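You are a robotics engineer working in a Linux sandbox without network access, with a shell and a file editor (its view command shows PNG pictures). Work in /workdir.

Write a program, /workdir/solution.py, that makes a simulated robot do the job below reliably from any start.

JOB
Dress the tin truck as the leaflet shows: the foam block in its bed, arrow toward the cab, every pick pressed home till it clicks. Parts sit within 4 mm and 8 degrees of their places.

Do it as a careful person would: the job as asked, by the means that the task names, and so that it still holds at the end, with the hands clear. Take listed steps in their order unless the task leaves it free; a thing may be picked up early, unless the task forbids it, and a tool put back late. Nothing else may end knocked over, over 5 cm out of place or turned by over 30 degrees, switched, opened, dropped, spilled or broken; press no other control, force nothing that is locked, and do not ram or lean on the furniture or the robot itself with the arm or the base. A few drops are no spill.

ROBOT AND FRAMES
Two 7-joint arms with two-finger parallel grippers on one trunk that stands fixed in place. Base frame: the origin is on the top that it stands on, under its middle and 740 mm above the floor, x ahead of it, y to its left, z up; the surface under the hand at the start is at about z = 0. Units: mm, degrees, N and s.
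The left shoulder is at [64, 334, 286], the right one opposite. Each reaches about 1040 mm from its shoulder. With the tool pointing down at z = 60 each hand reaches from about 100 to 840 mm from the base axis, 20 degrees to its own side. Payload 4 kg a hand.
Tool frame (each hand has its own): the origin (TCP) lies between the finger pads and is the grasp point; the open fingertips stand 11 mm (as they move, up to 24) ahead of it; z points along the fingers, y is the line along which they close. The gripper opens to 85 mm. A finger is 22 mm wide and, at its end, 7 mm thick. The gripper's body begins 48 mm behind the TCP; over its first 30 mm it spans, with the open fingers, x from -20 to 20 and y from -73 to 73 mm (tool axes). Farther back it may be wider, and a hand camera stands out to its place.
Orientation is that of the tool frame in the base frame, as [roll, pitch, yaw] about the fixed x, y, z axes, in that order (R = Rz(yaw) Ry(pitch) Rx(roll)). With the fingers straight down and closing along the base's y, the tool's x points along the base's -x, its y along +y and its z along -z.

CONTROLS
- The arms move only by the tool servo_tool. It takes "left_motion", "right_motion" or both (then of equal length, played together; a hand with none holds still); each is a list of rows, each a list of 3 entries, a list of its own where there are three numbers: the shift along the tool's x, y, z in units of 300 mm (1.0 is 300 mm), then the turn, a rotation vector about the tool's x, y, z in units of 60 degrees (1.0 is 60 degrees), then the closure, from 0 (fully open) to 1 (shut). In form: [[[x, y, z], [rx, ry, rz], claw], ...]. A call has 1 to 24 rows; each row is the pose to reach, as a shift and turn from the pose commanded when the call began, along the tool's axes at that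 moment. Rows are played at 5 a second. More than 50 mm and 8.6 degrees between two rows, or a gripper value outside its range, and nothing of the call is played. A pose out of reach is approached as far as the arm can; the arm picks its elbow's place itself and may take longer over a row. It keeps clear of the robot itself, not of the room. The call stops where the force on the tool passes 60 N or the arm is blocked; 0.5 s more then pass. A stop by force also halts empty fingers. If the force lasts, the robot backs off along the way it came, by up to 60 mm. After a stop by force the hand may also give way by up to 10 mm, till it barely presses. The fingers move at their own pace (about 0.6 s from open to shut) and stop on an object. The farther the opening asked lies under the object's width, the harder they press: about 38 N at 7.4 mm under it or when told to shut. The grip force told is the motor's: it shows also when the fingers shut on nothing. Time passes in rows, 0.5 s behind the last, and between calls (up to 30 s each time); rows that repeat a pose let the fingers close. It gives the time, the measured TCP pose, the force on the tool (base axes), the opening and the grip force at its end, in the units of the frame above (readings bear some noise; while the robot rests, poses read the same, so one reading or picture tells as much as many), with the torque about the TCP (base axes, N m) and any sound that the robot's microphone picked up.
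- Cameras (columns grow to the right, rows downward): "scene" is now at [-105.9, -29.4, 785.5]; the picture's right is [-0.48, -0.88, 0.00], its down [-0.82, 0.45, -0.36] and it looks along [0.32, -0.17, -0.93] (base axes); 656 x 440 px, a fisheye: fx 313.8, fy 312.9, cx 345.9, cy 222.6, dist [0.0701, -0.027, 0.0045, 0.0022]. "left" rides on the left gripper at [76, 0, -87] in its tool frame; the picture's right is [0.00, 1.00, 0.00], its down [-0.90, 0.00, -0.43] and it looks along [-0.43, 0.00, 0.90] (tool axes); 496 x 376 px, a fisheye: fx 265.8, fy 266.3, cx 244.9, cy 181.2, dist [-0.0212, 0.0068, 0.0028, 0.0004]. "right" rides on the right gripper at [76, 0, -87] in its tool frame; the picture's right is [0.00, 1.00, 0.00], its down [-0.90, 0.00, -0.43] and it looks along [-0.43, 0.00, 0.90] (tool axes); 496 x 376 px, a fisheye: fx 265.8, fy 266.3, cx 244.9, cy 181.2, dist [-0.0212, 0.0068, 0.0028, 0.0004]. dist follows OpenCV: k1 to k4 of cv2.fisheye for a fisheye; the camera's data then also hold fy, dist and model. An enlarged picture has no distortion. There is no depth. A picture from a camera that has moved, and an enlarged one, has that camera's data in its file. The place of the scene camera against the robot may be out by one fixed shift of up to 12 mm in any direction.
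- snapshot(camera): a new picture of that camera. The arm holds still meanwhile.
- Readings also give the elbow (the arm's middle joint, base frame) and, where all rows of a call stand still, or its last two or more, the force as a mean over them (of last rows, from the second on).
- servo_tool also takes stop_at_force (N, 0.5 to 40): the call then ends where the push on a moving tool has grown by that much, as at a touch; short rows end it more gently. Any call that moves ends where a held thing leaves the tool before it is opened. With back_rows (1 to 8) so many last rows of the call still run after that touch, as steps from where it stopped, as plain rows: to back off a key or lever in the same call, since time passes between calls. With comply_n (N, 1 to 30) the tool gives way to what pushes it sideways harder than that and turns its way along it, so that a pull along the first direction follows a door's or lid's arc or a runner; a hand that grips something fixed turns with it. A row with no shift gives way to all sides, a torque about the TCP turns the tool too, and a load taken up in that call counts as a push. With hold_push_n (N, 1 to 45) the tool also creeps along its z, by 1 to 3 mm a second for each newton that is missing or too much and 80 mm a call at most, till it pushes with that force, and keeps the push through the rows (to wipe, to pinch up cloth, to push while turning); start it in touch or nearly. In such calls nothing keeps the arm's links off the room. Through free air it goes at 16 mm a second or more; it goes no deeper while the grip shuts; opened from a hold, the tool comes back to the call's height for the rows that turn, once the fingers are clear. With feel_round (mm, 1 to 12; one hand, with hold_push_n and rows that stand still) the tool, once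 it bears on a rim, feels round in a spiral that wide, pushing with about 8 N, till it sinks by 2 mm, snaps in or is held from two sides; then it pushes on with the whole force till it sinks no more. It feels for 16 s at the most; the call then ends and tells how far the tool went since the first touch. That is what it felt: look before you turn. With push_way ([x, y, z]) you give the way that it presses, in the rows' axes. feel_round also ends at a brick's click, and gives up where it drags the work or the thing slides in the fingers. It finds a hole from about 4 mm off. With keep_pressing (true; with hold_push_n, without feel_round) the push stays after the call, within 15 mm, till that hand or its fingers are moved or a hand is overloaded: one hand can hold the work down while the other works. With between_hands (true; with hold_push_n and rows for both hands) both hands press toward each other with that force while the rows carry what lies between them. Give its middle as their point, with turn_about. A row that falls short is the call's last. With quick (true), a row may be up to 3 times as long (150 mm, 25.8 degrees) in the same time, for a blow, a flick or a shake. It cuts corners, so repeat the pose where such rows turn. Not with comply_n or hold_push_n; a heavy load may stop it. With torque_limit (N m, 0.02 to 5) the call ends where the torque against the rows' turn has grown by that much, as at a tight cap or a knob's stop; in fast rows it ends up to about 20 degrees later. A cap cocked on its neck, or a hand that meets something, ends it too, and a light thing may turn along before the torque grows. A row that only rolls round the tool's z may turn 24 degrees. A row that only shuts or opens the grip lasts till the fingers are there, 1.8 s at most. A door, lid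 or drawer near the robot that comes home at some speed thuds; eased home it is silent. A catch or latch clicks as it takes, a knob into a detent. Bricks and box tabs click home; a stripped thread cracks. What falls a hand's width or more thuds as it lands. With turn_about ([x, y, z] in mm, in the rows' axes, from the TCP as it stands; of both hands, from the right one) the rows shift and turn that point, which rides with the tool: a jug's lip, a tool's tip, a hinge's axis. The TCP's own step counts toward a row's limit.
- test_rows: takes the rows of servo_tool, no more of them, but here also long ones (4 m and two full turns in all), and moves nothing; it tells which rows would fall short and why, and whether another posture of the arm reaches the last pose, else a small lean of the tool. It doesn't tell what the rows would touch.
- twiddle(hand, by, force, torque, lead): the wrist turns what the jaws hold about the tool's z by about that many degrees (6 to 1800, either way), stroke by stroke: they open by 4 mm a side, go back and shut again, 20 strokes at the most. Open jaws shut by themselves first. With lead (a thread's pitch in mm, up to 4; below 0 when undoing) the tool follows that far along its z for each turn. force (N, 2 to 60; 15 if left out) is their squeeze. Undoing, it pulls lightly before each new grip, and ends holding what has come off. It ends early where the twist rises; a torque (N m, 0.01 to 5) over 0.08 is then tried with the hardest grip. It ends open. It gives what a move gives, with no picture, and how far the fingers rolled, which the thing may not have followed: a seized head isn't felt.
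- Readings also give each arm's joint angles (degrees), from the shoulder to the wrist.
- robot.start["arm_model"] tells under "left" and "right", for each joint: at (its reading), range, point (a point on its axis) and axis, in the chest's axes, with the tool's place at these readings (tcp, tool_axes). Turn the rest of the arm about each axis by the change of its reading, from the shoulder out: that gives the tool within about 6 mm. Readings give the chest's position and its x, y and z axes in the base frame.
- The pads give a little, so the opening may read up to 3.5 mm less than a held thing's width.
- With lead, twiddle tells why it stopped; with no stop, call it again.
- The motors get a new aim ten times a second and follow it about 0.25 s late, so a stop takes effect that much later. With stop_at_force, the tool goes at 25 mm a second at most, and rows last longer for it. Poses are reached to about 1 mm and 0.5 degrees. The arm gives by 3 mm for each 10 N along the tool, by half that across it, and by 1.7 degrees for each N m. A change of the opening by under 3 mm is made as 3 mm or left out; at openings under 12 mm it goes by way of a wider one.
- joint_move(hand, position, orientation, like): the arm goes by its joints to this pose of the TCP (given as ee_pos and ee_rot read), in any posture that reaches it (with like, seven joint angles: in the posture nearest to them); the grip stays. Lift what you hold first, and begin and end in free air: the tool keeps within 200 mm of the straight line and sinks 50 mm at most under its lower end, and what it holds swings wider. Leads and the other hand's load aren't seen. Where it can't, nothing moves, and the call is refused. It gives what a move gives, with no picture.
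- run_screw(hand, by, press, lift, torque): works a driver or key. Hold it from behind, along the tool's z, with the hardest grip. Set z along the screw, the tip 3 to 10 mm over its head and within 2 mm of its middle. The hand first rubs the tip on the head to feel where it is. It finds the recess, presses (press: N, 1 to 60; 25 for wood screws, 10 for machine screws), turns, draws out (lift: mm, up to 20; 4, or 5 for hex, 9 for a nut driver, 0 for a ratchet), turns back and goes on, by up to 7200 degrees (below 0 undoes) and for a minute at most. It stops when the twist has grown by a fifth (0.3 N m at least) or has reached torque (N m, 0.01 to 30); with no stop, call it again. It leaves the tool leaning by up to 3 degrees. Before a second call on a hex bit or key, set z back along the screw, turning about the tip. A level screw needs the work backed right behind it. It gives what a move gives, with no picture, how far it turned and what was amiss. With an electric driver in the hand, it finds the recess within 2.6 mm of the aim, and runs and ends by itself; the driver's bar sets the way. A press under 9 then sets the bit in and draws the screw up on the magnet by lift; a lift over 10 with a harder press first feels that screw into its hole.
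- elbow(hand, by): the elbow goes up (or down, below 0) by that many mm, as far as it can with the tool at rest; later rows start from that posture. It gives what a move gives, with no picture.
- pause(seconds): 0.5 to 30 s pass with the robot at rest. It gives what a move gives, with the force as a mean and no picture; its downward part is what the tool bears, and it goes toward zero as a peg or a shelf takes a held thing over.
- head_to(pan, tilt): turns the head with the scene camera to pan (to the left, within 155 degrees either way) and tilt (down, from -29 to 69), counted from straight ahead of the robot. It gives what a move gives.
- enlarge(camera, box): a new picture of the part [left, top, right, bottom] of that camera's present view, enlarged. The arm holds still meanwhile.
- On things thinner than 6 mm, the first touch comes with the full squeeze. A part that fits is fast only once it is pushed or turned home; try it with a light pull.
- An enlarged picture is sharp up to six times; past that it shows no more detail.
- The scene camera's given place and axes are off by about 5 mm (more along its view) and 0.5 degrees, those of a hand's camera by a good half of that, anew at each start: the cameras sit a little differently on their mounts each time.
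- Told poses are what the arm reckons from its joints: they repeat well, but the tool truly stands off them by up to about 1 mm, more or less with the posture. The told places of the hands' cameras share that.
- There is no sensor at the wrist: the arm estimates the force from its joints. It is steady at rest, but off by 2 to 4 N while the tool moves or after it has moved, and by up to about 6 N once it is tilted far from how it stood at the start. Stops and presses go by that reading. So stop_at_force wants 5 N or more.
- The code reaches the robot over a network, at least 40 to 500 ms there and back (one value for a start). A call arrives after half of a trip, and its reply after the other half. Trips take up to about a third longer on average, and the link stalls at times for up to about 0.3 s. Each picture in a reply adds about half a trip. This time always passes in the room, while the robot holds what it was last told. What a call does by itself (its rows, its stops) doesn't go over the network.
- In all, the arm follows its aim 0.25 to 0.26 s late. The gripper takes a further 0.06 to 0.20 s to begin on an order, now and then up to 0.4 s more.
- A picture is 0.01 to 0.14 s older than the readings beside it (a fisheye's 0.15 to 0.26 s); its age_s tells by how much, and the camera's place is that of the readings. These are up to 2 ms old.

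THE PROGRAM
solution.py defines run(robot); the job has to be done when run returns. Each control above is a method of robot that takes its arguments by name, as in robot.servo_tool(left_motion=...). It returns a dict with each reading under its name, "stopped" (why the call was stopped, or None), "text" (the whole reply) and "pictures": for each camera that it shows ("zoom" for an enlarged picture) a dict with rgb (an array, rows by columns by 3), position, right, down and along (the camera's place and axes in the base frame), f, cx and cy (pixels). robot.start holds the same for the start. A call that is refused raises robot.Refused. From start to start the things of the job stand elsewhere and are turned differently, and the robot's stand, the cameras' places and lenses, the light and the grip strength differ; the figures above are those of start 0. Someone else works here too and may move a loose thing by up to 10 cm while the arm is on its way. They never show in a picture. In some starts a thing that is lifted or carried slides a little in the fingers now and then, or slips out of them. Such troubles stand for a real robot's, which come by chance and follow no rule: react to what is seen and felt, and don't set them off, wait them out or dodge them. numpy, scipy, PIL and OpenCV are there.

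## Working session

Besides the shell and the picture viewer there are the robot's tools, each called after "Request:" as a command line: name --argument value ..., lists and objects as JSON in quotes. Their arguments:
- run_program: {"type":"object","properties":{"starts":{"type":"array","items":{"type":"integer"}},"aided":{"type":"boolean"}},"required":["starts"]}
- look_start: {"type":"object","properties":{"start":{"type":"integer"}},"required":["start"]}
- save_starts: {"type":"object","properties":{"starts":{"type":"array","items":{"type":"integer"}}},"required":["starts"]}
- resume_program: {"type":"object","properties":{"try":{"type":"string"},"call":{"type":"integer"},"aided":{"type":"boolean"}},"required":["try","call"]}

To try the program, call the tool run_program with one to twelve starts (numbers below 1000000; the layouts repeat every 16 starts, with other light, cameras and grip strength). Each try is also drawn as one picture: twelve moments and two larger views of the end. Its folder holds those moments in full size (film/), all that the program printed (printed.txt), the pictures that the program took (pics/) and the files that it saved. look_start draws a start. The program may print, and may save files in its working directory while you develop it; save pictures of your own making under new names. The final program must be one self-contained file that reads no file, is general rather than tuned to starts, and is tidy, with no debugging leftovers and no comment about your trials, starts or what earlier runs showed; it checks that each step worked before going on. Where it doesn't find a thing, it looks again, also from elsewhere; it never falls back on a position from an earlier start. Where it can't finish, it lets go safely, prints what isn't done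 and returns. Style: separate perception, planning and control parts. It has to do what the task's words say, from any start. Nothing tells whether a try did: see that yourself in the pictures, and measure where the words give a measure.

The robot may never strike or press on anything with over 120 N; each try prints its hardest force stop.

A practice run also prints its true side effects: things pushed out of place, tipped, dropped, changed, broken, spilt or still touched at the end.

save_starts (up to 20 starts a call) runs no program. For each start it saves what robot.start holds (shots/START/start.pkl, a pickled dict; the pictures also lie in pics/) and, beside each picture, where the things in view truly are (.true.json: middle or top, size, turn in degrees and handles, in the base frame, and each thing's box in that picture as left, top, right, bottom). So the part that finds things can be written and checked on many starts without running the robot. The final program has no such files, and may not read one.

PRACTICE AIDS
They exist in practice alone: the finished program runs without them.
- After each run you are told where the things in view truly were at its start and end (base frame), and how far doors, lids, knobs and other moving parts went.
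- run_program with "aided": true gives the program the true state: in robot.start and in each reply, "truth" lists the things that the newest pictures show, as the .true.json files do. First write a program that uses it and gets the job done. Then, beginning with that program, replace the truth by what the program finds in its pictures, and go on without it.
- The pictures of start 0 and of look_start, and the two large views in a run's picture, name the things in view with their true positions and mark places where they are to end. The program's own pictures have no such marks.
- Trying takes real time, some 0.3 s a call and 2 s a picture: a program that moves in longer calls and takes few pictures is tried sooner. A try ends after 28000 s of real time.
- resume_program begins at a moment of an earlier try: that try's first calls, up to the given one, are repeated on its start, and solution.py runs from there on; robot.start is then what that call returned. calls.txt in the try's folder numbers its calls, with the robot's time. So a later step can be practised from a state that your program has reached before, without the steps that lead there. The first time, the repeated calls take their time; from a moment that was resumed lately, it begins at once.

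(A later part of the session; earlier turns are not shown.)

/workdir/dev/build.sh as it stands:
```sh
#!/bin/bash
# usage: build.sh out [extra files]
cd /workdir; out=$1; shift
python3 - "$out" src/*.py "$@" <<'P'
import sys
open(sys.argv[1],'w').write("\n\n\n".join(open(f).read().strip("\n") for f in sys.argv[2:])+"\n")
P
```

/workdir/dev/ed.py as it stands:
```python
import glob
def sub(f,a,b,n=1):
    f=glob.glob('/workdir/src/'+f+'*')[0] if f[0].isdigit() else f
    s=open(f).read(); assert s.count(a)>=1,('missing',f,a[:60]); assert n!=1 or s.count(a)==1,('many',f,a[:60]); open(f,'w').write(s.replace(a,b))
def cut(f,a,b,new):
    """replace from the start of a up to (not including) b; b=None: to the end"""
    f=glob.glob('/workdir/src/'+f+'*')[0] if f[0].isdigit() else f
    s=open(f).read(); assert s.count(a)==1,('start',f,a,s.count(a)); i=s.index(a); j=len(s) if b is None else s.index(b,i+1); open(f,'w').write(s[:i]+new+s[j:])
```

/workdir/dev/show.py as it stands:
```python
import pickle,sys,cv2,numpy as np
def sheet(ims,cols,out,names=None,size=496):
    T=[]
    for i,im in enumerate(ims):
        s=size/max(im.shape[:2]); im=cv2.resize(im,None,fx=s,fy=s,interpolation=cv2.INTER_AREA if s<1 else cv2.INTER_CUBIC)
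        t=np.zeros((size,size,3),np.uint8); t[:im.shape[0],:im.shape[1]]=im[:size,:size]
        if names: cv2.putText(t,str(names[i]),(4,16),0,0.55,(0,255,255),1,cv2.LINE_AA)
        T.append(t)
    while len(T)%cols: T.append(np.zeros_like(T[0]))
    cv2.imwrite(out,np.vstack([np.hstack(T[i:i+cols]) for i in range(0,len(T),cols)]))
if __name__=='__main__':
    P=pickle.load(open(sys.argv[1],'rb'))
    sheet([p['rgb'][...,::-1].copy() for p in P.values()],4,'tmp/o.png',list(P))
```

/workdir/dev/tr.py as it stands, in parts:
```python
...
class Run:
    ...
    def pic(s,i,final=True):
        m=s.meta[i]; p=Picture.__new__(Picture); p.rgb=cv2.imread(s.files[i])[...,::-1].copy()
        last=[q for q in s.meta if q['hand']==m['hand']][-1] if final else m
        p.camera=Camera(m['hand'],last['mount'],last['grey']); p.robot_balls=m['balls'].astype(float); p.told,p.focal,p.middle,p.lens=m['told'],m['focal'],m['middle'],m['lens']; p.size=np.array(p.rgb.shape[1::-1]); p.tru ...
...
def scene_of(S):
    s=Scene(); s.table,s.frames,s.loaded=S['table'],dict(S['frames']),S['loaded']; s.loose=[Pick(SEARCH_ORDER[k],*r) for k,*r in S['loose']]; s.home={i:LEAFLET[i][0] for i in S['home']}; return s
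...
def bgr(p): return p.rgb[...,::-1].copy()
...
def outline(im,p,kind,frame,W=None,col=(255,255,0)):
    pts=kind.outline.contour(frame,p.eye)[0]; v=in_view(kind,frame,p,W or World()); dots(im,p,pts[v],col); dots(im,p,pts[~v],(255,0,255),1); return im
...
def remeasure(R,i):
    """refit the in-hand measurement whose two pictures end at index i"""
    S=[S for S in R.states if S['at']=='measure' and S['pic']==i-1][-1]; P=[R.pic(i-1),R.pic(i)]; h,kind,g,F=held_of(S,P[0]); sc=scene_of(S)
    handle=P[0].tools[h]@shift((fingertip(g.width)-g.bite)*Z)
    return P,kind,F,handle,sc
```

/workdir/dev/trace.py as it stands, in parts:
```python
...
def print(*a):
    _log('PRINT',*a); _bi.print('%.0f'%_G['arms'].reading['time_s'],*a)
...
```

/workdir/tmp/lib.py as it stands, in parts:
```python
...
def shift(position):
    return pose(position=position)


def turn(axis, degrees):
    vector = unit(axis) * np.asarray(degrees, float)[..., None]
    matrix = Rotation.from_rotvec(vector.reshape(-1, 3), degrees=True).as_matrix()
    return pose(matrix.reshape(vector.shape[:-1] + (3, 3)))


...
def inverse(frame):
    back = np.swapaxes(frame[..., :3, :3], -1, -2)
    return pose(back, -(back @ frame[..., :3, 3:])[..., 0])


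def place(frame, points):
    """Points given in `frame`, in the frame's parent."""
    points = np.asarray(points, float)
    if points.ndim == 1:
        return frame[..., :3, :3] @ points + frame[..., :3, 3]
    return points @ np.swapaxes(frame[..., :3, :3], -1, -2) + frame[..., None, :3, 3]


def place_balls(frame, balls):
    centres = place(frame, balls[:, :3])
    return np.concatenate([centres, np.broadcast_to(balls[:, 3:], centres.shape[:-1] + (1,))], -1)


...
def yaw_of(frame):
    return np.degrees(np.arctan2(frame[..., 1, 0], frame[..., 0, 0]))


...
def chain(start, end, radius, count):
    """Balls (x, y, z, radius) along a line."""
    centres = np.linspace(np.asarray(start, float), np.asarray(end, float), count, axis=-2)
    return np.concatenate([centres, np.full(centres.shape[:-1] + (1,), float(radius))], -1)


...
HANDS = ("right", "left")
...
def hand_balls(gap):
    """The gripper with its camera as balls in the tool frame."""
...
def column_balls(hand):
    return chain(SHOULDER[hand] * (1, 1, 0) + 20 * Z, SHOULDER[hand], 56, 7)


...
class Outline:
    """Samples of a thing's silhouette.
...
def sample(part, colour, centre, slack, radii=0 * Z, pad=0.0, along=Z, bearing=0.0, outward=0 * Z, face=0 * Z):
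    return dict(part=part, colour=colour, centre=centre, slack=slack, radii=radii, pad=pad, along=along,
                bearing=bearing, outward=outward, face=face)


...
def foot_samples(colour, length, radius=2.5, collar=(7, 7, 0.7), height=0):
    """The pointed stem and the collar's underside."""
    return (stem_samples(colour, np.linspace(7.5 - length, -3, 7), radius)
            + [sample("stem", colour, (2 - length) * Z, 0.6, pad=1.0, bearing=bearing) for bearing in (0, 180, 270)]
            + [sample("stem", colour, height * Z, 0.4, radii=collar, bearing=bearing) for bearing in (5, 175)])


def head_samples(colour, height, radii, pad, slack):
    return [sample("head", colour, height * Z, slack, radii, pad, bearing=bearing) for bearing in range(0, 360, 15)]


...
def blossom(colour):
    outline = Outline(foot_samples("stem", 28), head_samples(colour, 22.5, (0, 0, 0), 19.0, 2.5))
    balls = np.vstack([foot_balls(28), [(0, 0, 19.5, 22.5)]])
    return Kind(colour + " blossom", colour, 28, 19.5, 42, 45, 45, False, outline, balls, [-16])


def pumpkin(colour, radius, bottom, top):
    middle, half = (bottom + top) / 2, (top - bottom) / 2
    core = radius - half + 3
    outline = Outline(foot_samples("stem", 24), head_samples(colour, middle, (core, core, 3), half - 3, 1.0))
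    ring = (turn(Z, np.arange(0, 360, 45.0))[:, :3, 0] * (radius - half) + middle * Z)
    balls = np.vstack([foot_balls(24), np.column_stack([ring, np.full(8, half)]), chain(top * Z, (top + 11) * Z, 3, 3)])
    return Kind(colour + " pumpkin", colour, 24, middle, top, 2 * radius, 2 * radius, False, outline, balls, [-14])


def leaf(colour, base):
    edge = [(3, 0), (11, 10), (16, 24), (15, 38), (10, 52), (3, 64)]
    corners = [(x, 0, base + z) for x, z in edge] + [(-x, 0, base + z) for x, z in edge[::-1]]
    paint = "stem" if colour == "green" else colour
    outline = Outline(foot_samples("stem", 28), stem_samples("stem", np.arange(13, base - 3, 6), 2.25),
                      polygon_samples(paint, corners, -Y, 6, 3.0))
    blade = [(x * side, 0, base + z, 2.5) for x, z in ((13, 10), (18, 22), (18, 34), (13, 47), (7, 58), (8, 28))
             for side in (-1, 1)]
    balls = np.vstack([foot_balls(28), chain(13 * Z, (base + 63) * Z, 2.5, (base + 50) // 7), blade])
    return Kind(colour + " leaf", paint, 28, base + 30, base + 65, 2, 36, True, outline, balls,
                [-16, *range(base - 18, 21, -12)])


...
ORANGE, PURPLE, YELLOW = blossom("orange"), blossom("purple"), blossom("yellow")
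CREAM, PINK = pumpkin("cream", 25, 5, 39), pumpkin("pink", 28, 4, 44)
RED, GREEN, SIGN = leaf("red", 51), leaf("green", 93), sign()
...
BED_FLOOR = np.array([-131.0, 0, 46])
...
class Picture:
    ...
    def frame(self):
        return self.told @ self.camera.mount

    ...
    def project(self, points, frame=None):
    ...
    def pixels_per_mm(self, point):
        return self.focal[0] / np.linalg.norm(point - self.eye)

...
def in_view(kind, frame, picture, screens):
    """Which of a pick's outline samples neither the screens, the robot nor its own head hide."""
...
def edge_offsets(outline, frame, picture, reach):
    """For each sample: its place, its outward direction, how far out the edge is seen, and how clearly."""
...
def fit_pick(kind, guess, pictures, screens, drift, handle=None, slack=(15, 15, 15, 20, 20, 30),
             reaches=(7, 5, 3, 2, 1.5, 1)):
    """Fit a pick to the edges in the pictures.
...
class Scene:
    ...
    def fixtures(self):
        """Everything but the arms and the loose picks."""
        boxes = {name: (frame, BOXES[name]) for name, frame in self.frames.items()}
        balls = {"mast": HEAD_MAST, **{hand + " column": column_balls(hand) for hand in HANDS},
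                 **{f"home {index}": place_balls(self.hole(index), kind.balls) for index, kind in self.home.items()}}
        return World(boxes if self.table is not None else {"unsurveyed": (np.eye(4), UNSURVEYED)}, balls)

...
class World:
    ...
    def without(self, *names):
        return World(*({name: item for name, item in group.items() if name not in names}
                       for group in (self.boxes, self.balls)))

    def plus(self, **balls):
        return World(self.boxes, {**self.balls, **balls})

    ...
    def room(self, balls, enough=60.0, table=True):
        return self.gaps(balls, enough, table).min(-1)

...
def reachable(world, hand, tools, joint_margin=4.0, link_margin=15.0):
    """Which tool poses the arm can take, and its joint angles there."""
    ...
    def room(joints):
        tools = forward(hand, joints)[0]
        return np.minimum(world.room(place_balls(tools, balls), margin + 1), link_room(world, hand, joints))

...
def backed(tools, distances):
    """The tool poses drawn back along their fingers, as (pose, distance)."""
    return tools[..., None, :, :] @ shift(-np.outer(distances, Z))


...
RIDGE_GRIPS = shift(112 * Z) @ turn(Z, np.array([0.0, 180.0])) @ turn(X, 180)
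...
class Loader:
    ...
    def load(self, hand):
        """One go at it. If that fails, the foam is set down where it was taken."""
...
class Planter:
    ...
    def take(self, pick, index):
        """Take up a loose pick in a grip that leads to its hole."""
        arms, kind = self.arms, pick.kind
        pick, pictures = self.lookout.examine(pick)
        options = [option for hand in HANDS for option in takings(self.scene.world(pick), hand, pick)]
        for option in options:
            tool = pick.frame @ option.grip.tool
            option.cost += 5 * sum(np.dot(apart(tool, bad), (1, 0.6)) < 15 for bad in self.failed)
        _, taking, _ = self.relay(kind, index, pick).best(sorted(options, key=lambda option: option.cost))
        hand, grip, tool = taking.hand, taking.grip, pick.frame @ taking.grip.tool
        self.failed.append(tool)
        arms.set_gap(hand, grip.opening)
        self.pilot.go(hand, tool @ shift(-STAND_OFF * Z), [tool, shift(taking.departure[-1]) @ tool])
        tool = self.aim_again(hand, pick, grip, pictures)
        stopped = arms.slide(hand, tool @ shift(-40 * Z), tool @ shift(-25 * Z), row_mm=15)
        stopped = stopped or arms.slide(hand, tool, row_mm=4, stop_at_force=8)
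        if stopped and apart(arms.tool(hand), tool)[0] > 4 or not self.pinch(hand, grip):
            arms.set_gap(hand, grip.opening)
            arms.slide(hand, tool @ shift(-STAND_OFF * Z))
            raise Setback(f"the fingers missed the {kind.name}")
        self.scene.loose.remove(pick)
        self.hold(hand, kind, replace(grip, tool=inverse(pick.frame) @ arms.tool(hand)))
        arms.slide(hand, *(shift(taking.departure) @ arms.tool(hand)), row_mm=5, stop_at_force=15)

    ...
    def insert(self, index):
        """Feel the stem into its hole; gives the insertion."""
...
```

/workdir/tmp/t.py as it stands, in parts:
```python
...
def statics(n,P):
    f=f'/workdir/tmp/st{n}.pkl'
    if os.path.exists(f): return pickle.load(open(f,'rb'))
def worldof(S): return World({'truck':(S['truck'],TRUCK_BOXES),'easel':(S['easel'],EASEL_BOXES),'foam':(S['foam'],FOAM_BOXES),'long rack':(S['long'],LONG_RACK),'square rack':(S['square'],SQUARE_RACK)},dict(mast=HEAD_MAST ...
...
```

View /workdir/tmp/a.png

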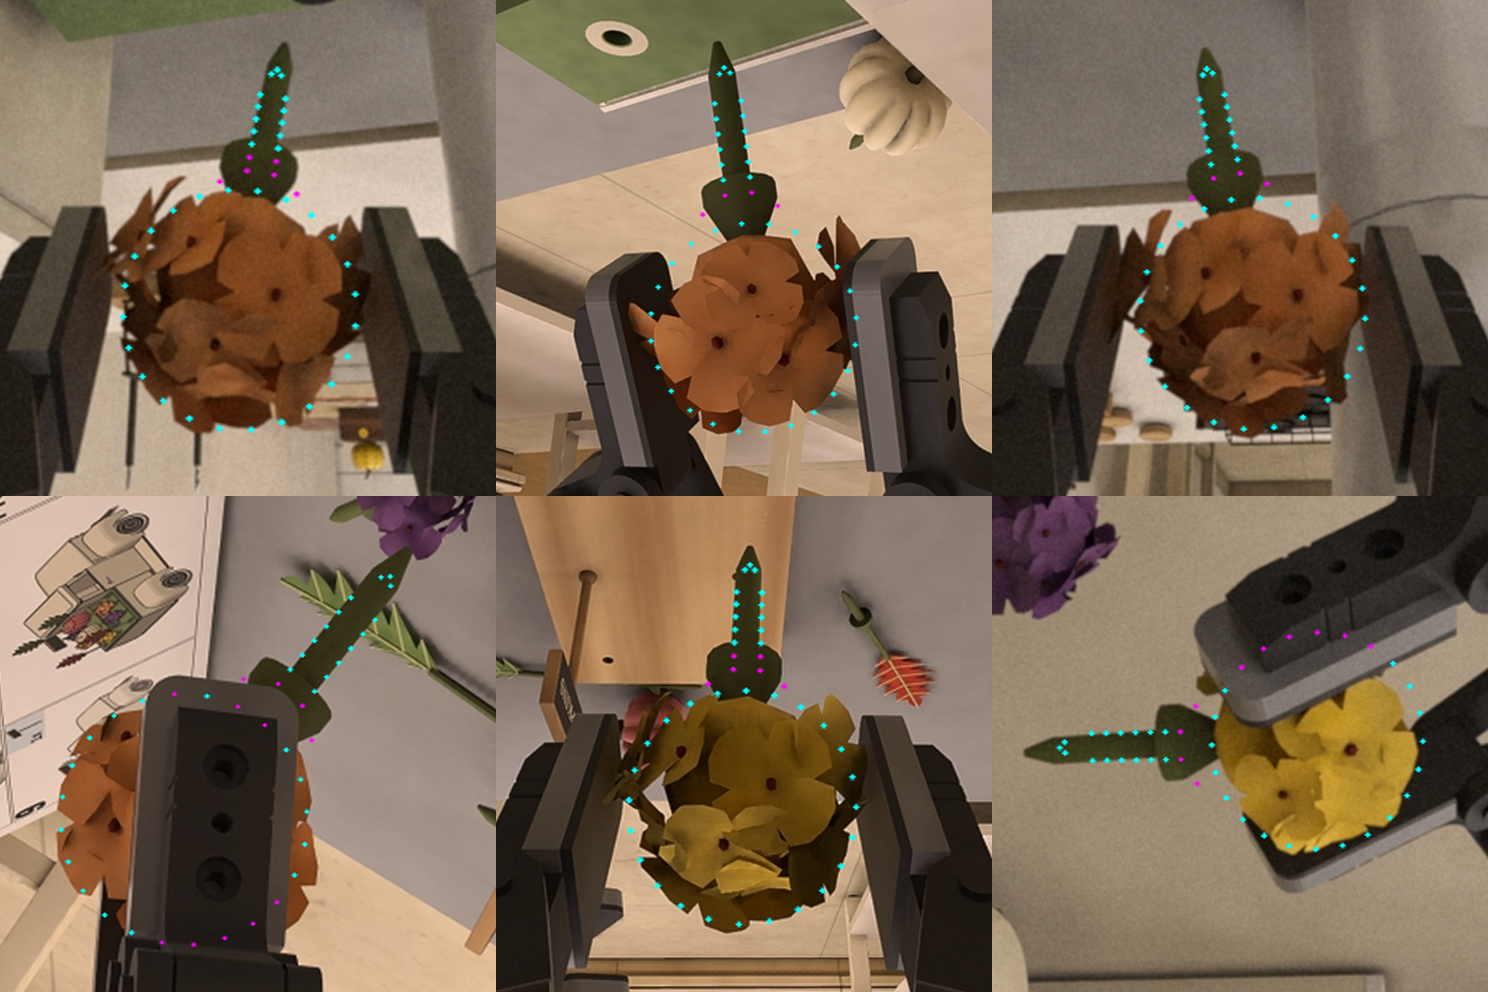

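```bash
cd /workdir; export OMP_NUM_THREADS=1 OPENBLAS_NUM_THREADS=1; cat > tmp/v.py <<'E'
import sys; sys.path.insert(0,'dev')
from tr import *
R=Run(36,'016'); ims=[]
for t in R.meta[-1]['truth']: print(t['name'],t['centre'],t['size'],t['tilt'],t['foot_top_z'])
def crop(im,p,F,kind,m=12):
    u=p.project(place(F,[kind.tip,kind.top*Z])); c=u.mean(0); h=max(np.abs(u-c).max(),22*p.pixels_per_mm(F[:3,3]))+m*p.pixels_per_mm(F[:3,3])
    M=np.array([[248/h,0,248-c[0]*248/h],[0,248/h,248-c[1]*248/h]]); return cv2.warpAffine(im,M,(496,496),flags=cv2.INTER_CUBIC)
for i in (61,77,95,104):
    P,kind,F,handle,sc=remeasure(R,i)
    fit=fit_pick(kind,F,P,sc.fixtures(),(0.2,1.0),handle,(8,2,8,15,20,15))
    for p in P: ims.append(crop(outline(bgr(p),p,kind,fit.frame,sc.fixtures()),p,fit.frame,kind))
sheet(ims,4,'tmp/a.png',size=400)
E
python3 tmp/v.py
```

```text
truck leaflet [-10.0, -649.0, 133.0] [420.0, 193.0, 265.0] 0 [0.0, 265.0]
square pick rack [285.0, -550.0, 17.0] [200.0, 125.0, 34.0] 0 [0.0, 34.0]
bare tin truck [295.0, -138.0, 124.0] [435.0, 187.0, 180.0] 0 [34.0, 214.0]
floral foam block [294.0, -269.0, 102.0] [162.0, 107.0, 112.0] 0 [46.0, 158.0]
orange blossom pick [249.0, -291.0, 138.0] [45.0, 45.0, 70.0] 0 [103.0, 173.0]
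orange blossom pick [339.0, -239.0, 138.0] [45.0, 45.0, 70.0] 0 [103.0, 173.0]
purple blossom pick [339.0, -291.0, 138.0] [45.0, 45.0, 70.0] 0 [103.0, 173.0]
purple blossom pick [249.0, -239.0, 138.0] [45.0, 45.0, 70.0] 0 [103.0, 173.0]
yellow blossom pick [294.0, -337.0, 138.0] [45.0, 45.0, 70.0] 0 [103.0, 173.0]
short red leaf pick [484.0, 131.0, 25.0] [43.0, 14.0, 144.0] 113 [-9.0, 59.0]
short red leaf pick [470.0, 185.0, 6.0] [43.0, 14.0, 144.0] 92 [-4.0, 15.0]
tall green leaf pick [206.0, -686.0, 6.0] [43.0, 14.0, 186.0] 91 [-3.0, 15.0]
tall green leaf pick [342.0, 18.0, 280.0] [43.0, 14.0, 186.0] 25 [187.0, 373.0]
pink pumpkin pick [294.0, -219.0, 176.0] [56.0, 56.0, 82.0] 0 [134.0, 217.0]
cream pumpkin pick [294.0, -283.0, 173.0] [50.0, 50.0, 77.0] 0 [134.0, 212.0]
black sign pick [247.0, -550.0, 69.0] [66.0, 9.0, 118.0] 0 [10.0, 128.0]
long pick rack [460.0, -100.0, 17.0] [420.0, 60.0, 34.0] 0 [0.0, 34.0]
```

View /workdir/tmp/a.png

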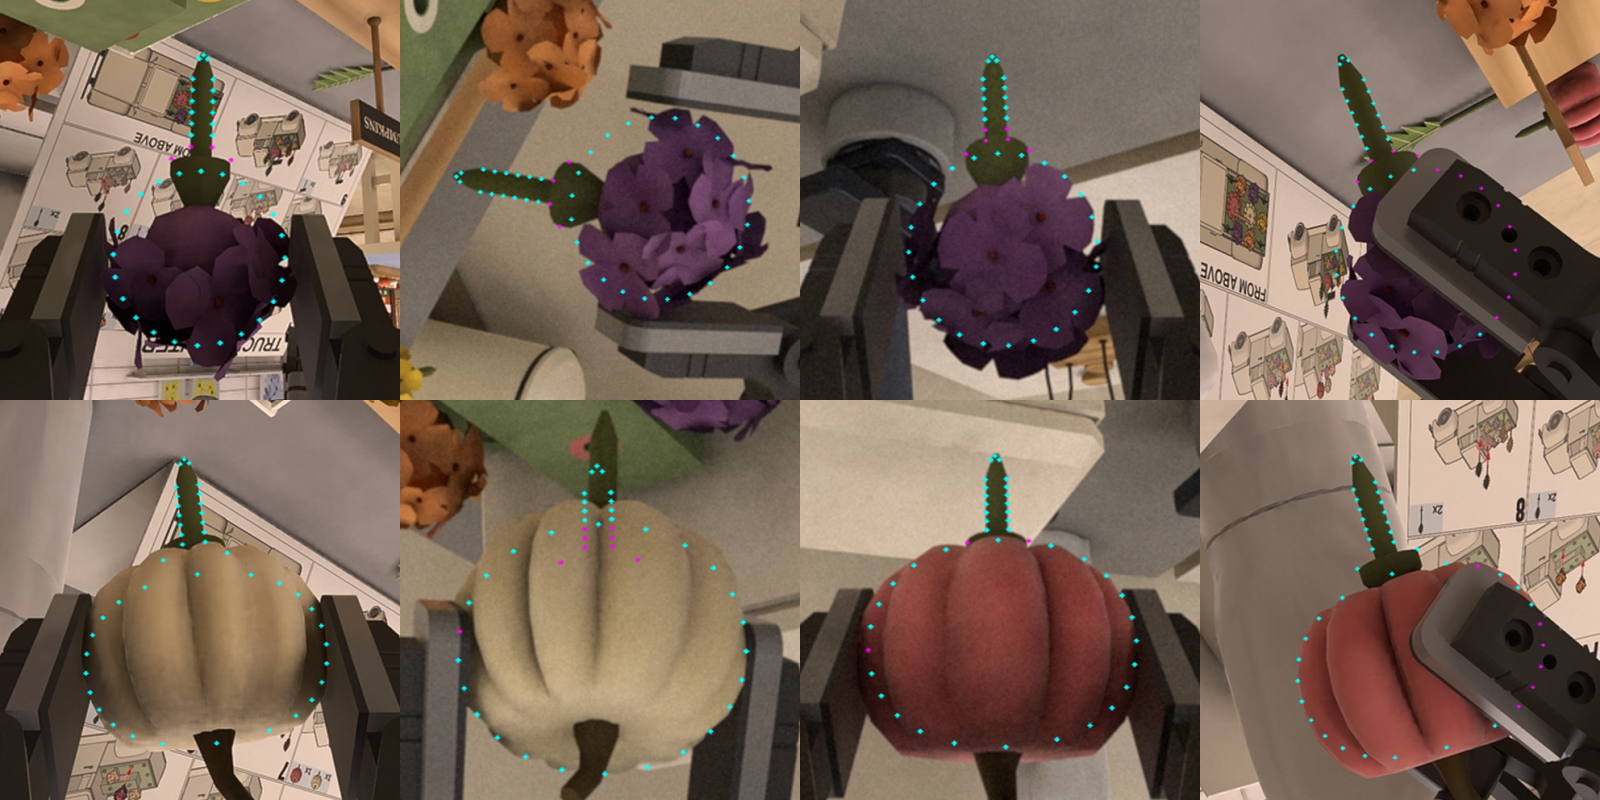

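```bash
cd /workdir; export OMP_NUM_THREADS=1 OPENBLAS_NUM_THREADS=1; cat > tmp/prof.py <<'E'
import sys; sys.path.insert(0,'dev')
from tr import *
import copy
data={}
for n in (36,32):
    R=Run(n,'016'); sets=[]
    for k,S in enumerate(R.states):
        if S['at']=='measure' and S['held'][2]['part']=='head':
            P,kind,F,handle,sc=remeasure(R,S['pic']+1); sets.append((kind,F,P,sc))
        if S['at']=='aim_again':
            E=[T for T in R.states[:k] if T['at']=='examine'][-1]; sc=scene_of(S); pk=sc.loose[-1]
            sets.append((pk.kind,pk.frame,[R.pic(i) for i in range(E['pic'],S['pic']+1)],sc))
    for kind,F,P,sc in sets:
        if kind.flat: continue
        K=copy.copy(kind); K.outline=copy.deepcopy(kind.outline); K.outline.slack=np.where(K.outline.part=='head',5,K.outline.slack); K.stem_share=0.99
        F=fit_pick(kind,F,P,sc.fixtures(),0.7).frame
        best=None
        for dz in (0,-3,-6,3):
            f=fit_pick(K,F@shift(dz*Z),P,sc.fixtures(),0.7,reaches=(3,2,1.5,1,1))
            tips=[]
            for p in P:
                pts,nn,off,cl=edge_offsets(K.outline,f.frame,p,3); tips.append(abs(off[16])+9*(cl[16]<.5)+9*(not in_view(K,f.frame,p,sc.fixtures())[16]))
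            c=sorted(tips)[1]
            if best is None or c<best[0]: best=(c,f)
        c,f=best
        if c>0.9: continue
        for p in P:
            pts,nn,off,cl=edge_offsets(kind.outline,f.frame,p,6); ok=(cl>.9)&in_view(kind,f.frame,p,sc.fixtures())&(kind.outline.part=='head')
            loc=place(inverse(f.frame),pts+nn*off[:,None]); nl=nn@f.frame[:3,:3]
            data.setdefault('blossom' if 'blossom' in kind.name else kind.name,[]).append(np.column_stack([nl[:,2],(loc*nl).sum(1)])[ok])
for k,v in data.items():
    d=np.vstack(v); s=d[:,0]; c=np.sqrt(1-s*s)
    m=lambda q,s=s,c=c: q[0]*s+np.hypot(q[1]*c,q[2]*s)+q[3]
    q=least_squares(lambda q:np.append(m(q)-d[:,1],0.05*(q[2]-3)),[22,8,3,15],loss='cauchy').x
    print(k,len(v),len(d),'height,core,cz,pad',q,'mad',np.median(np.abs(m(q)-d[:,1])).round(2))
    a=np.degrees(np.arcsin(s)); print([(b,np.median((d[:,1]-m(q))[np.abs(a-b)<10]).round(1),np.median(np.abs(d[:,1]-m(q))[np.abs(a-b)<10]).round(1)) for b in range(-70,81,20) if (np.abs(a-b)<10).sum()>2])
E
python3 tmp/prof.py | sed 's/np.float64//g'
```

```text
blossom 23 482 height,core,cz,pad [27.2 23.9 21.1 -4.2] mad 1.47
[(-70, (0.3), (0.7)), (-50, (-0.6), (2.0)), (-30, (-0.7), (3.5)), (-10, (0.9), (1.5)), (10, (0.5), (1.3)), (30, (-0.6), (1.1)), (50, (-0.6), (1.5)), (70, (0.9), (1.7))]
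cream pumpkin 12 193 height,core,cz,pad [24.2  6.5  0.  19.1] mad 0.84
[(-70, (-0.2), (0.3)), (-50, (-0.0), (0.9)), (-30, (0.3), (0.5)), (-10, (-0.1), (0.3)), (10, (-0.2), (0.8)), (30, (-0.3), (1.1)), (50, (-0.0), (0.8)), (70, (0.9), (1.4))]
pink pumpkin 5 104 height,core,cz,pad [26.4  8.1  0.  21.1] mad 0.64
[(-70, (-0.1), (0.5)), (-50, (0.3), (0.3)), (-30, (-0.0), (0.5)), (-10, (-0.3), (0.9)), (10, (-1.2), (1.4)), (30, (-0.3), (0.8)), (50, (0.7), (0.7)), (70, (-0.5), (0.7))]
```

```bash
cd /workdir; awk '/plant 5/{s=1} /plant 7/{s=0} s' runs/016_start36/log.txt | grep -A5 "push_home r\|push_home l" | cut -c1-150;  awk '/plant 5/{s=1} /plant 7/{s=0} s' runs/016_start36/log.txt | grep "gap [45]" | cut -c1-120 | head -20; grep -n "load_foam" -A22 runs/016_start35/log.txt | cut -c1-200 | head -40
```

```text
 785.5 #416 p98   push_home left [[ 295.2 -287.9  221. ] z[   0    0 -100] x[100  -1   0]]
 788.0 #417 p98      short l 8 1 [ 68.  55.  -3.  34.   3.  90. -69.] time_s: 788.0 left_ee_pos: [295.5, -289.1, 226.2] left_ee_rot: [179.2, -0.2, -0.
 788.0 #417 p98      . l [ 295.5 -289.1  226.2] F [-0.4 -1.2  8.8] gap 21.8 0.4  
 789.8 #418 p98      short l 9 1 [ 68.  55.  -3.  34.   3.  90. -70.] time_s: 789.8 left_ee_pos: [295.7, -289.0, 225.0] left_ee_rot: [179.4, -0.5, -0.
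 789.8 #418 p98      . l [ 295.7 -289.   225. ] F [ 0.6 -1.3 18.6] gap 21.8 0.6  snap
 789.8 #418 p98   = push_home True 
--
 858.1 #450 p104   push_home right [[ 296.3 -219.   225.9] z[   0    0 -100] x[ 96 -27   0]]
 860.3 #451 p104      short r 6 0 [-20.   1. -45. 122.   1.  58. -41.] time_s: 860.3 left_ee_pos: [350.7, 270.0, 417.8] left_ee_rot: [179.8, 0.1, 29.9
 860.3 #451 p104      . r [ 297.1 -218.6  229.6] F [-1.7 -0.1 17.5] gap 22.6 1.8  snap
 860.3 #451 p104   = push_home True 
 861.3 #452 p104     short r 7 0 [-21.  -4. -42. 116.  -2.  66. -36.] time_s: 861.3 left_ee_pos: [350.8, 270.0, 417.7] left_ee_rot: [179.8, 0.1, 29.9]
 861.3 #452 p104  = press True 
 705.1 #365 p90     . r [ 566.6 -413.6   42.4] F [ 0.8 -1.1 -0.3] gap 4.8 21.7  
 708.9 #366 p90     . r [ 566.9 -413.4  112. ] F [ 1.3 -0.5 -0.9] gap 4.8 21.7  
 723.1 #374 p92     . l [ 329.  -119.1  344.1] F [-1.3  1.3  0.4] gap 48.8 23.7  
 743.7 #386 p95     . l [ 305.9 -282.2  215.6] F [-0.1 -1.1  1.9] gap 48.8 24.2 stopped in row 7 (left hand): the force 
 747.8 #389 p95     . l [ 304.7 -280.7  215.3] F [-0.4 -2.   1.3] gap 48.8 23.8 stopped in row 8 (left hand): the force 
 752.1 #392 p95     . l [ 309.1 -283.1  215.4] F [-0.6 -1.1  0.7] gap 48.8 23.7 stopped in row 9 (left hand): the force 
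 756.1 #395 p95     . l [ 305.7 -284.6  215.3] F [ 0.  -0.1  1.7] gap 48.8 23.8 stopped in row 8 (left hand): the force 
 760.0 #398 p95     . l [ 308.3 -280.   215.3] F [-0.5 -0.7  2.2] gap 48.8 23.7 stopped in row 7 (left hand): the force 
 774.1 #409 p98     . l [ 305.3 -283.2  209.7] F [ 0.2 -1.   0.5] gap 48.8 23.4  
 775.7 #410 p98     . l [ 305.3 -283.5  202.3] F [-0.2 -0.8  0.2] gap 48.8 24.0  
 776.9 #411 p98    . l [ 305.2 -283.5  202.2] F [-0.4 -0.8  0.3] gap 57.0 0.0  
 822.8 #433 p101     . r [ 273.7 -723.5   33.5] F [-0.6  0.2  1.4] gap 54.8 19.4  
 826.6 #434 p101     . r [ 273.6 -723.5  104.4] F [-0.8  0.7 -2.5] gap 54.8 19.0  
 844.1 #443 p104     . r [ 297.1 -224.9  206.2] F [-2.7 -0.2  0.1] gap 55.1 20.0  
 845.8 #444 p104     . r [ 297.5 -225.4  198.5] F [-3.  -1.   0.6] gap 55.1 19.4  
60: 157.7 #85 p36 load_foam
61- 157.7 #85 p36  look_at_bed right
62- 167.6 #90 p38   = fit_truck ([[ 245.3 -143.9    0. ] z[  0   0 100] x[  0 100   0]],0.10) 
63- 167.6 #90 p38  look_at_foam (right)
64- 170.7 #92 p39  = look_at_foam (right) 
65- 170.7 #92 p39  take right
66- 170.7 #92 p39  !! take no way to carry the foam
67: 170.7 #92 p39 !! load_foam no way to carry the foam
68- 170.7 #92 p39 PRINT setback: no way to carry the foam
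69: 170.7 #92 p39 load_foam
70- 170.7 #92 p39  look_at_bed right
71- 175.1 #96 p41   = fit_truck ([[ 244.3 -143.4    0. ] z[  0   0 100] x[  0 100   0]],0.12) 
72- 175.1 #96 p41  look_at_foam (right)
73- 178.4 #98 p42  = look_at_foam (right) 
74- 178.4 #98 p42  take right
75- 178.4 #98 p42  !! take no way to carry the foam
76: 178.4 #98 p42 !! load_foam no way to carry the foam
77- 178.4 #98 p42 PRINT setback: no way to carry the foam
78: 178.4 #98 p42 load_foam
79- 178.4 #98 p42  look_at_bed right
80- 183.7 #102 p44   = fit_truck ([[ 244.2 -144.7    0. ] z[  0   0 100] x[  0 100   0]],0.12) 
81- 183.7 #102 p44  look_at_foam (right)
82- 187.0 #104 p45  = look_at_foam (right) 
83- 187.0 #104 p45  take right
84- 187.0 #104 p45  !! take no way to carry the foam
85: 187.0 #104 p45 !! load_foam no way to carry the foam
86- 187.0 #104 p45 PRINT setback: no way to carry the foam
87: 187.0 #104 p45 load_foam
88- 187.0 #104 p45  look_at_bed right
89- 191.4 #108 p47   = fit_truck ([[ 244.  -144.2    0. ] z[  0   0 100] x[  0 100   0]],0.12) 
90- 191.4 #108 p47  look_at_foam (right)
91- 194.0 #110 p48  = look_at_foam (right) 
92- 194.0 #110 p48  take right
93- 194.0 #110 p48  !! take no way to carry the foam
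94: 194.0 #110 p48 !! load_foam no way to carry the foam
95- 194.0 #110 p48 PRINT setback: no way to carry the foam
96- 194.0 #110 p48 park right
97- 199.9 #112 p48  joint_move right [-31.0, -2.4, 6.6, 91.4, 16.1, 78.4, -98.8]
98- 199.9 #112 p48 park left
```

```bash
cd /workdir; export OMP_NUM_THREADS=1 OPENBLAS_NUM_THREADS=1; cat > tmp/e.py <<'E'
import sys; sys.path.insert(0,'dev')
from ed import *
sub('30','for bearing in (5, 175)])','for bearing in (5, 175, 215, 325)])')
sub('30','[sample("stem", colour, (2 - length) * Z, 0.6, pad=1.0, bearing=bearing) for bearing in (0, 180, 270)]','[sample("stem", colour, (1.7 - length) * Z, 0.4, pad=1.0, bearing=bearing) for bearing in (0, 180, 270)]')
sub('30','head_samples(colour, 22.5, (0, 0, 0), 19.0, 2.5)','head_samples(colour, 27, (3, 3, 0), 16.8, 2.5)')
sub('30','''    core = radius - half + 3
    outline = Outline(foot_samples("stem", 24), head_samples(colour, middle, (core, core, 3), half - 3, 1.0))''','''    core = radius - half + 0.8
    outline = Outline(foot_samples("stem", 24), head_samples(colour, middle, (core, core, 0), half, 1.0))''')
sub('30','pumpkin("cream", 25, 5, 39), pumpkin("pink", 28, 4, 44)','pumpkin("cream", 25, 5, 43), pumpkin("pink", 28, 5, 47.5)')
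sub('30','chain(top * Z, (top + 11) * Z, 3, 3)','chain(top * Z, (top + 8) * Z, 3, 3)')
sub('30','''    blade = [(x * side, 0, base + z, 2.5) for x, z in ((13, 10), (18, 22), (18, 34), (13, 47), (7, 58), (8, 28))''','''    blade = [(x * side, 0, base + z, 4) for x, z in ((11, 10), (17, 22), (17, 34), (12, 47), (5, 58), (6, 28))''')
sub('30','base + 65, 2, 36, True','base + 65, 8, 36, True')
E
python3 tmp/e.py; cat > tmp/v.py <<'E'
import sys; sys.path.insert(0,'dev')
from tr import *
R=Run(35,'016'); S=R.states[-1]; sc=scene_of(S)
world=sc.world().without('foam'); ends=np.array([sc.frames['foam'],sc.frames['truck']@shift(BED_FLOOR)])
print(ends[:,:3,3],yaw_of(ends))
for hand in HANDS:
    tools=backed(ends@RIDGE_GRIPS[:,None],[0,60,130]); good,j=reachable(world,hand,tools)
    print(hand,good.reshape(2,-1),world.room(place_balls(tools,hand_balls(62))).reshape(2,-1)); print(j[:,:,0].reshape(4,7))
E
python3 tmp/v.py; cat tmp/pl.py
```

```text
[[ 453.6 -538.3    0.1]
 [ 244.1 -275.2   46. ]] [-112.3   90. ]
right [[ True  True  True False  True  True]
 [ True  True  True False  True  True]] [[60. 60. 60. 14. 60. 60.]
 [60. 60. 60. 14. 60. 60.]]
[[ -27.7   31.9   -0.   102.9    0.2   45.2  -84.7]
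 [  16.6   -1.6   -0.   141.2    0.    40.5   73.5]
 [ -27.7   31.9   -0.   102.9    0.2   45.2   95.3]
 [  16.6   -1.6   -0.   141.2   -0.    40.5 -106.5]]
left [[False False False  True  True  True]
 [False False False  True  True  True]] [[60. 60. 60. 14. 60. 60.]
 [60. 60. 60. 14. 60. 60.]]
[[  65.6   81.9    0.     0.    -0.1   98.    46.7]
 [  73.1   51.4    0.    53.5    0.    75.1 -163.1]
 [  65.6   81.9    0.     0.    -0.1   98.  -133.3]
 [  73.1   51.4    0.    53.5   -0.    75.1   16.9]]
import sys,time; sys.path[:0]=['/workdir/dev','/workdir/tmp']
from data import *
from t import statics,worldof
PARK={'left':shift([350,270,420])@turn(X,180)@turn(Z,180),'right':shift([300,-620,420])@turn(X,180)@turn(Z,180)}
def lean(g): 
    z=-g.tool[:3,2]; a=angle_between(z,Z); return round(a*(1 if g.tool[2,0]<0 else -1))
for n in map(int,sys.argv[1:]):
    S=statics(n,None); W=worldof(S); picks=[Pick(SEARCH_ORDER[k],f,s) for k,f,s in pickle.load(open(f'/workdir/tmp/pk{n}.pkl','rb')) if SEARCH_ORDER[k] is not SIGN]
    picks.append(Pick(SIGN,S['square']@shift([0,37.5*np.sign((S['square']@shift([0,1,0]))[0,3]-S['square'][0,3])*-1,34])))
    for p in picks:
        b=p.balls; low=(b[:,2]-b[:,3]).min()
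        if low<12 and abs(p.frame[2,2])<.9:
            if p.kind.flat and abs(p.frame[2,2])<.12:
                a=unit(p.frame[:3,2]*(1,1,0))-0.025*Z; p.frame=frame_along(a,[*p.frame[:2,3],6.8],np.cross(a,Z))
            else: p.frame=shift(-low*Z)@p.frame
    foam=S['truck']@shift(BED_FLOOR); W.boxes['foam']=(foam,FOAM_BOXES)
    W=W.plus(**{h+' column':column_balls(h) for h in HANDS}); seated={}
    starts={h:posture(h,PARK[h]) for h in HANDS}; out=[]; t0=time.time()
    for i,(kind,hole) in enumerate(LEAFLET):
        c=[p for p in picks if p.kind is kind]
        if c:
            p=c[0]; picks.remove(p); w=W.plus(**seated,**{f'l{k}':q.balls for k,q in enumerate(picks)})
            t=time.time(); opts=sorted(sum((takings(w,h,p) for h in HANDS),[]),key=lambda o:o.cost); t1=time.time()
            R=Relay(w,kind,foam@shift(hole),starts); t2=time.time()
            try:
                cost,o,rest=R.best(opts); out.append('%s:%s %s%d%s c%.0f'%(kind.name[:3],o.hand[0].upper(),o.grip.part[0],lean(o.grip),''.join('>%s%d'%(g.part[0],lean(g)) for g in rest),cost)+(' drag' if np.linalg.norm(o.departure[0])>3 else ''))
            except Setback as e: out.append('%s:FAIL(%d opts, last %d/%d)'%(kind.name[:3],len(opts),len(R.last['left']),len(R.last['right'])))
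            if len(sys.argv)==2: print(out[-1],'%.1f %.1f %.1f'%(t1-t,t2-t1,time.time()-t2),{h:[(lean(g),round(g.cost,1)) for g in R.last[h]] for h in HANDS})
        seated[f's{i}']=place_balls(foam@shift(hole),kind.balls)
    print(n,' | '.join(out),round(time.time()-t0),flush=True)
```

```bash
cd /workdir; python3 - <<'E'
import pickle,glob,json
s=pickle.load(open('shots/16/start.pkl','rb'))
print([j['range'] for j in s['arm_model']['right']['joints']] if 'joints' in s['arm_model']['right'] else s['arm_model']['right'])
for n in range(16,32):
    T={}
    for f in glob.glob(f'shots/{n}/pics/*.true.json'):
        d=json.load(open(f)); d=d if isinstance(d,list) else d.get('things',d)
        for t in d: T[t['name']]=t
    print(n,[(k[:10],[round(v) for v in t.get('centre',t.get('middle'))[:2]],round(t.get('yaw',0))) for k,t in T.items() if 'truck' in k and 'leaflet' not in k or 'foam' in k])
E
```

```text
Traceback (most recent call last):
  File "<stdin>", line 2, in <module>
FileNotFoundError: [Errno 2] No such file or directory: 'shots/16/start.pkl'
```

```bash
cd /workdir; ls . shots shots/* | head -70; cat dev/data.py | head -30; cat tmp/t.py
```

```text
.:
__pycache__
dev
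pics
runs
shots
solution.py
src
start0
tmp

shots:
0
1
10
11
12
13
14
15
2
3
4
5
6
7
8
9

shots/0:
pics
start.pkl

shots/1:
pics
start.pkl

shots/10:
pics
start.pkl

shots/11:
pics
start.pkl

shots/12:
pics
start.pkl

shots/13:
pics
start.pkl

shots/14:
pics
start.pkl

shots/15:
pics
start.pkl

shots/2:
pics
start.pkl

shots/3:
pics
start.pkl

shots/4:
import sys,pickle,glob,json,numpy as np,cv2
sys.path[:0]=['/workdir','/workdir/dev']
import subprocess; subprocess.run(['/workdir/dev/build.sh','/workdir/tmp/lib.py']); sys.path.insert(0,'/workdir/tmp')
from lib import *
import lib
from show import sheet
def load(n,kind='zoom'):
    f=glob.glob(f'/workdir/runs/01[23]_start{n}/s.pkl')[0]; D=pickle.load(open(f,'rb'))
    C={c:Camera(c) for c in HANDS}
    T=[]
    for d in D:
        for t in d['truth']:
            if 'size' in t and not any(u['name']==t['name'] and np.linalg.norm(np.subtract(u['centre'],t['centre']))<8 for u in T): T.append(t)
    for c in HANDS: C[c].grey=table_grey([Picture(d,C[c],None) for d in D if d['kind']=='zoom' and d['camera']==c])
    return [Picture(d,C[d['camera']],place_balls(d['tool'],hand_balls(85))) for d in D if kind in(d['kind'],'all')],T
def tr(T,name): return [t for t in T if name in t['name']]

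COL=dict(grey=(90,90,90),tin=(230,230,230),cream=(150,230,255),wood=(40,70,120),orange=(0,140,255),yellow=(0,255,255),red=(0,0,255),pink=(200,150,255),purple=(180,0,180),stem=(0,130,0),foam=(200,255,0))
def paint(p):
    im=sum(p.map(c)[...,None]*np.array(v) for c,v in COL.items())*(1-p.map('black'))[...,None]
    return im.astype('u1')
import sys,time; sys.path.insert(0,'/workdir/dev')
from data import *
import os
def statics(n,P):
    f=f'/workdir/tmp/st{n}.pkl'
    if os.path.exists(f): return pickle.load(open(f,'rb'))
def worldof(S): return World({'truck':(S['truck'],TRUCK_BOXES),'easel':(S['easel'],EASEL_BOXES),'foam':(S['foam'],FOAM_BOXES),'long rack':(S['long'],LONG_RACK),'square rack':(S['square'],SQUARE_RACK)},dict(mast=HEAD_MAST))
def report(got,T):
    line=[]
    for p in got:
        kind=p.kind; tt=tr(T,kind.name); L={CREAM:77,PINK:82}.get(kind,kind.top+kind.foot); mid=place(p.frame,(L/2-kind.foot)*Z)
        t=min(tt,key=lambda t:np.linalg.norm(t['centre']-mid)) if tt else None
        e=np.linalg.norm(t['centre']-mid) if t else -1; dt=angle_between(p.frame[:3,2],Z)-t['tilt'] if t else 0
        if e>12 or abs(dt)>10 or not t or p.score<.6: line.append('%s %.2f'%(kind.name[:3],p.score)+(' [e%.0f dt%.0f t%d s%.1f]'%(e,dt,t['tilt'] if t else -1,p.spread)))
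    for k in SEARCH_ORDER:
        if sum(p.kind is k for p in got)<sum(q is k for q,_ in LEAFLET): line.append('MISS '+k.name)
    return ', '.join(line)
if __name__=='__main__':
  for n in (map(int,sys.argv[1:]) if sys.argv[1:] else range(16,32)):
    P,T=load(n,'all'); S=statics(n,P); t0=time.time(); W=worldof(S)
    def plausible(*xs):
        b=np.array([[*x,0.] for x in xs])
        return over_table(S['table'],b[:,0],b[:,1],-45).all() and W.without('long rack','square rack').room(b[:1],table=False)>-3
    seats=[S[r.split()[0]]@shift(h) for r,(b,H) in RACKS.items() for h in H]
    got=find_picks([k for k,_ in LEAFLET],P,W,seats,plausible,2.5)
    pickle.dump([(SEARCH_ORDER.index(p.kind),p.frame,p.score) for p in got],open(f'/workdir/tmp/pk{n}.pkl','wb'))
    print(n,report(got,T),round(time.time()-t0),flush=True)
```

```bash
cd /workdir; export OMP_NUM_THREADS=1 OPENBLAS_NUM_THREADS=1; cat > tmp/v.py <<'E'
import sys; sys.path[:0]=['dev','tmp']
from data import *
from t import statics,worldof
np.set_printoptions(precision=0,suppress=True,linewidth=200)
s=pickle.load(open('shots/0/start.pkl','rb')); m=s['arm_model']['right']
print([j['range'] for j in (m['joints'] if isinstance(m,dict) else m)])
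for n in range(16,32):
    S=statics(n,None); W=worldof(S).without('foam').plus(**{h+' column':column_balls(h) for h in HANDS}); ends=np.array([S['foam'],S['truck']@shift(BED_FLOOR)])
    out=[]
    for hand in HANDS:
        G=(shift(112*Z)@turn(Z,np.array([0.,180]))[:,None]@turn(Y,np.array([0,-12,12,-24,24.]))@turn(X,180)).reshape(-1,4,4)
        tools=shift(np.outer([0,60,130],Z))@(ends@G[:,None])[:,:,None]
        good,j=reachable(W,hand,tools); room=W.room(place_balls(tools,hand_balls(62))).min((1,2))
        out.append(''.join('x' if g and r>1 else '.' for g,r in zip(good.all((1,2)),room)))
    print(n,ends[0,:2,3],round(yaw_of(ends[0])),ends[1,:2,3],round(yaw_of(ends[1])),out)
E
python3 tmp/v.py
```

```text
Traceback (most recent call last):
  File "/workdir/tmp/v.py", line 6, in <module>
    print([j['range'] for j in (m['joints'] if isinstance(m,dict) else m)])
                                ~^^^^^^^^^^
KeyError: 'joints'
```

```bash
cd /workdir; export OMP_NUM_THREADS=1 OPENBLAS_NUM_THREADS=1; sed -i "s/^print(\[j\['range'\].*/print(str(m)[:900])/" tmp/v.py; python3 tmp/v.py
```

```text
{'at': [27.19, 26.13, 67.09, 82.95, -23.99, 86.44, -140.83], 'range': [[-175.0, 175.0], [-126.0, 126.0], [-175.0, 175.0], [2.0, 145.0], [-175.0, 175.0], [-117.0, 117.0], [-175.0, 175.0]], 'point': [[60.0, -330.0, -128.3], [62.5, -334.8, 0.0], [147.8, -298.1, 188.9], [233.7, -251.2, 375.2], [398.7, -377.9, 360.2], [480.8, -444.5, 353.8], [481.2, -444.5, 186.4]], 'axis': [[0.0, 0.0, 1.0], [-0.4569, 0.8895, 0.0], [-0.3917, -0.2012, -0.8978], [0.5578, 0.7241, -0.4056], [-0.7743, 0.63, 0.0599], [0.6311, 0.7757, 0.0003], [-0.0019, 0.0011, 1.0]], 'slides': [False, False, False, False, False, False, False], 'tcp': [481.5, -444.7, 44.3], 'tool_axes': [[-1.0, -0.0006, -0.0019], [-0.0006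, 1.0, -0.0011], [0.0019, -0.0011, -1.0]]}
16 [ 518. -603.] 48 [ 341. -274.] 90 ['xxxx.xxx.x', '..........']
17 [ 460. -565.] 73 [ 247. -275.] 90 ['x.x..xx...', '..........']
18 [ 478. -477.] -92 [ 297. -273.] 90 ['xxxx.xxx.x', '..........']
19 [ 453. -539.] -112 [ 244. -274.] 89 ['..x...x...', '..........']
20 [ 426. -492.] 85 [ 296. -274.] 90 ['xxxx.xxx.x', '..........']
21 [ 509. -572.] -3 [ 248. -289.] 91 ['..x...x...', '..........']
22 [ 527. -512.] -68 [ 348. -232.] 91 ['xxxx.xxx.x', '..........']
23 [ 445. -492.] 93 [ 241. -270.] 90 ['..x...x...', '..........']
24 [ 445. -535.] 74 [ 249. -274.] 91 ['x.x..xx...', '..........']
25 [ 539. -540.] 160 [ 344. -273.] 90 ['.....xxx.x', '..........']
26 [ 540. -522.] 103 [ 347. -274.] 90 ['xxxx.xxx.x', '..........']
27 [ 489. -566.] -95 [ 294. -223.] 90 ['xxxx.xxx.x', '..........']
28 [ 376. -513.] 93 [ 248. -277.] 90 ['x.x..xx...', '..........']
29 [ 421. -421.] -89 [ 296. -225.] 90 ['xxxx.xxx.x', '..........']
30 [ 516. -521.] -139 [ 339. -272.] 90 ['xxxx.xxx.x', '..........']
31 [ 418. -469.] 177 [ 294. -269.] 90 ['x.x..xxx.x', '..........']
```

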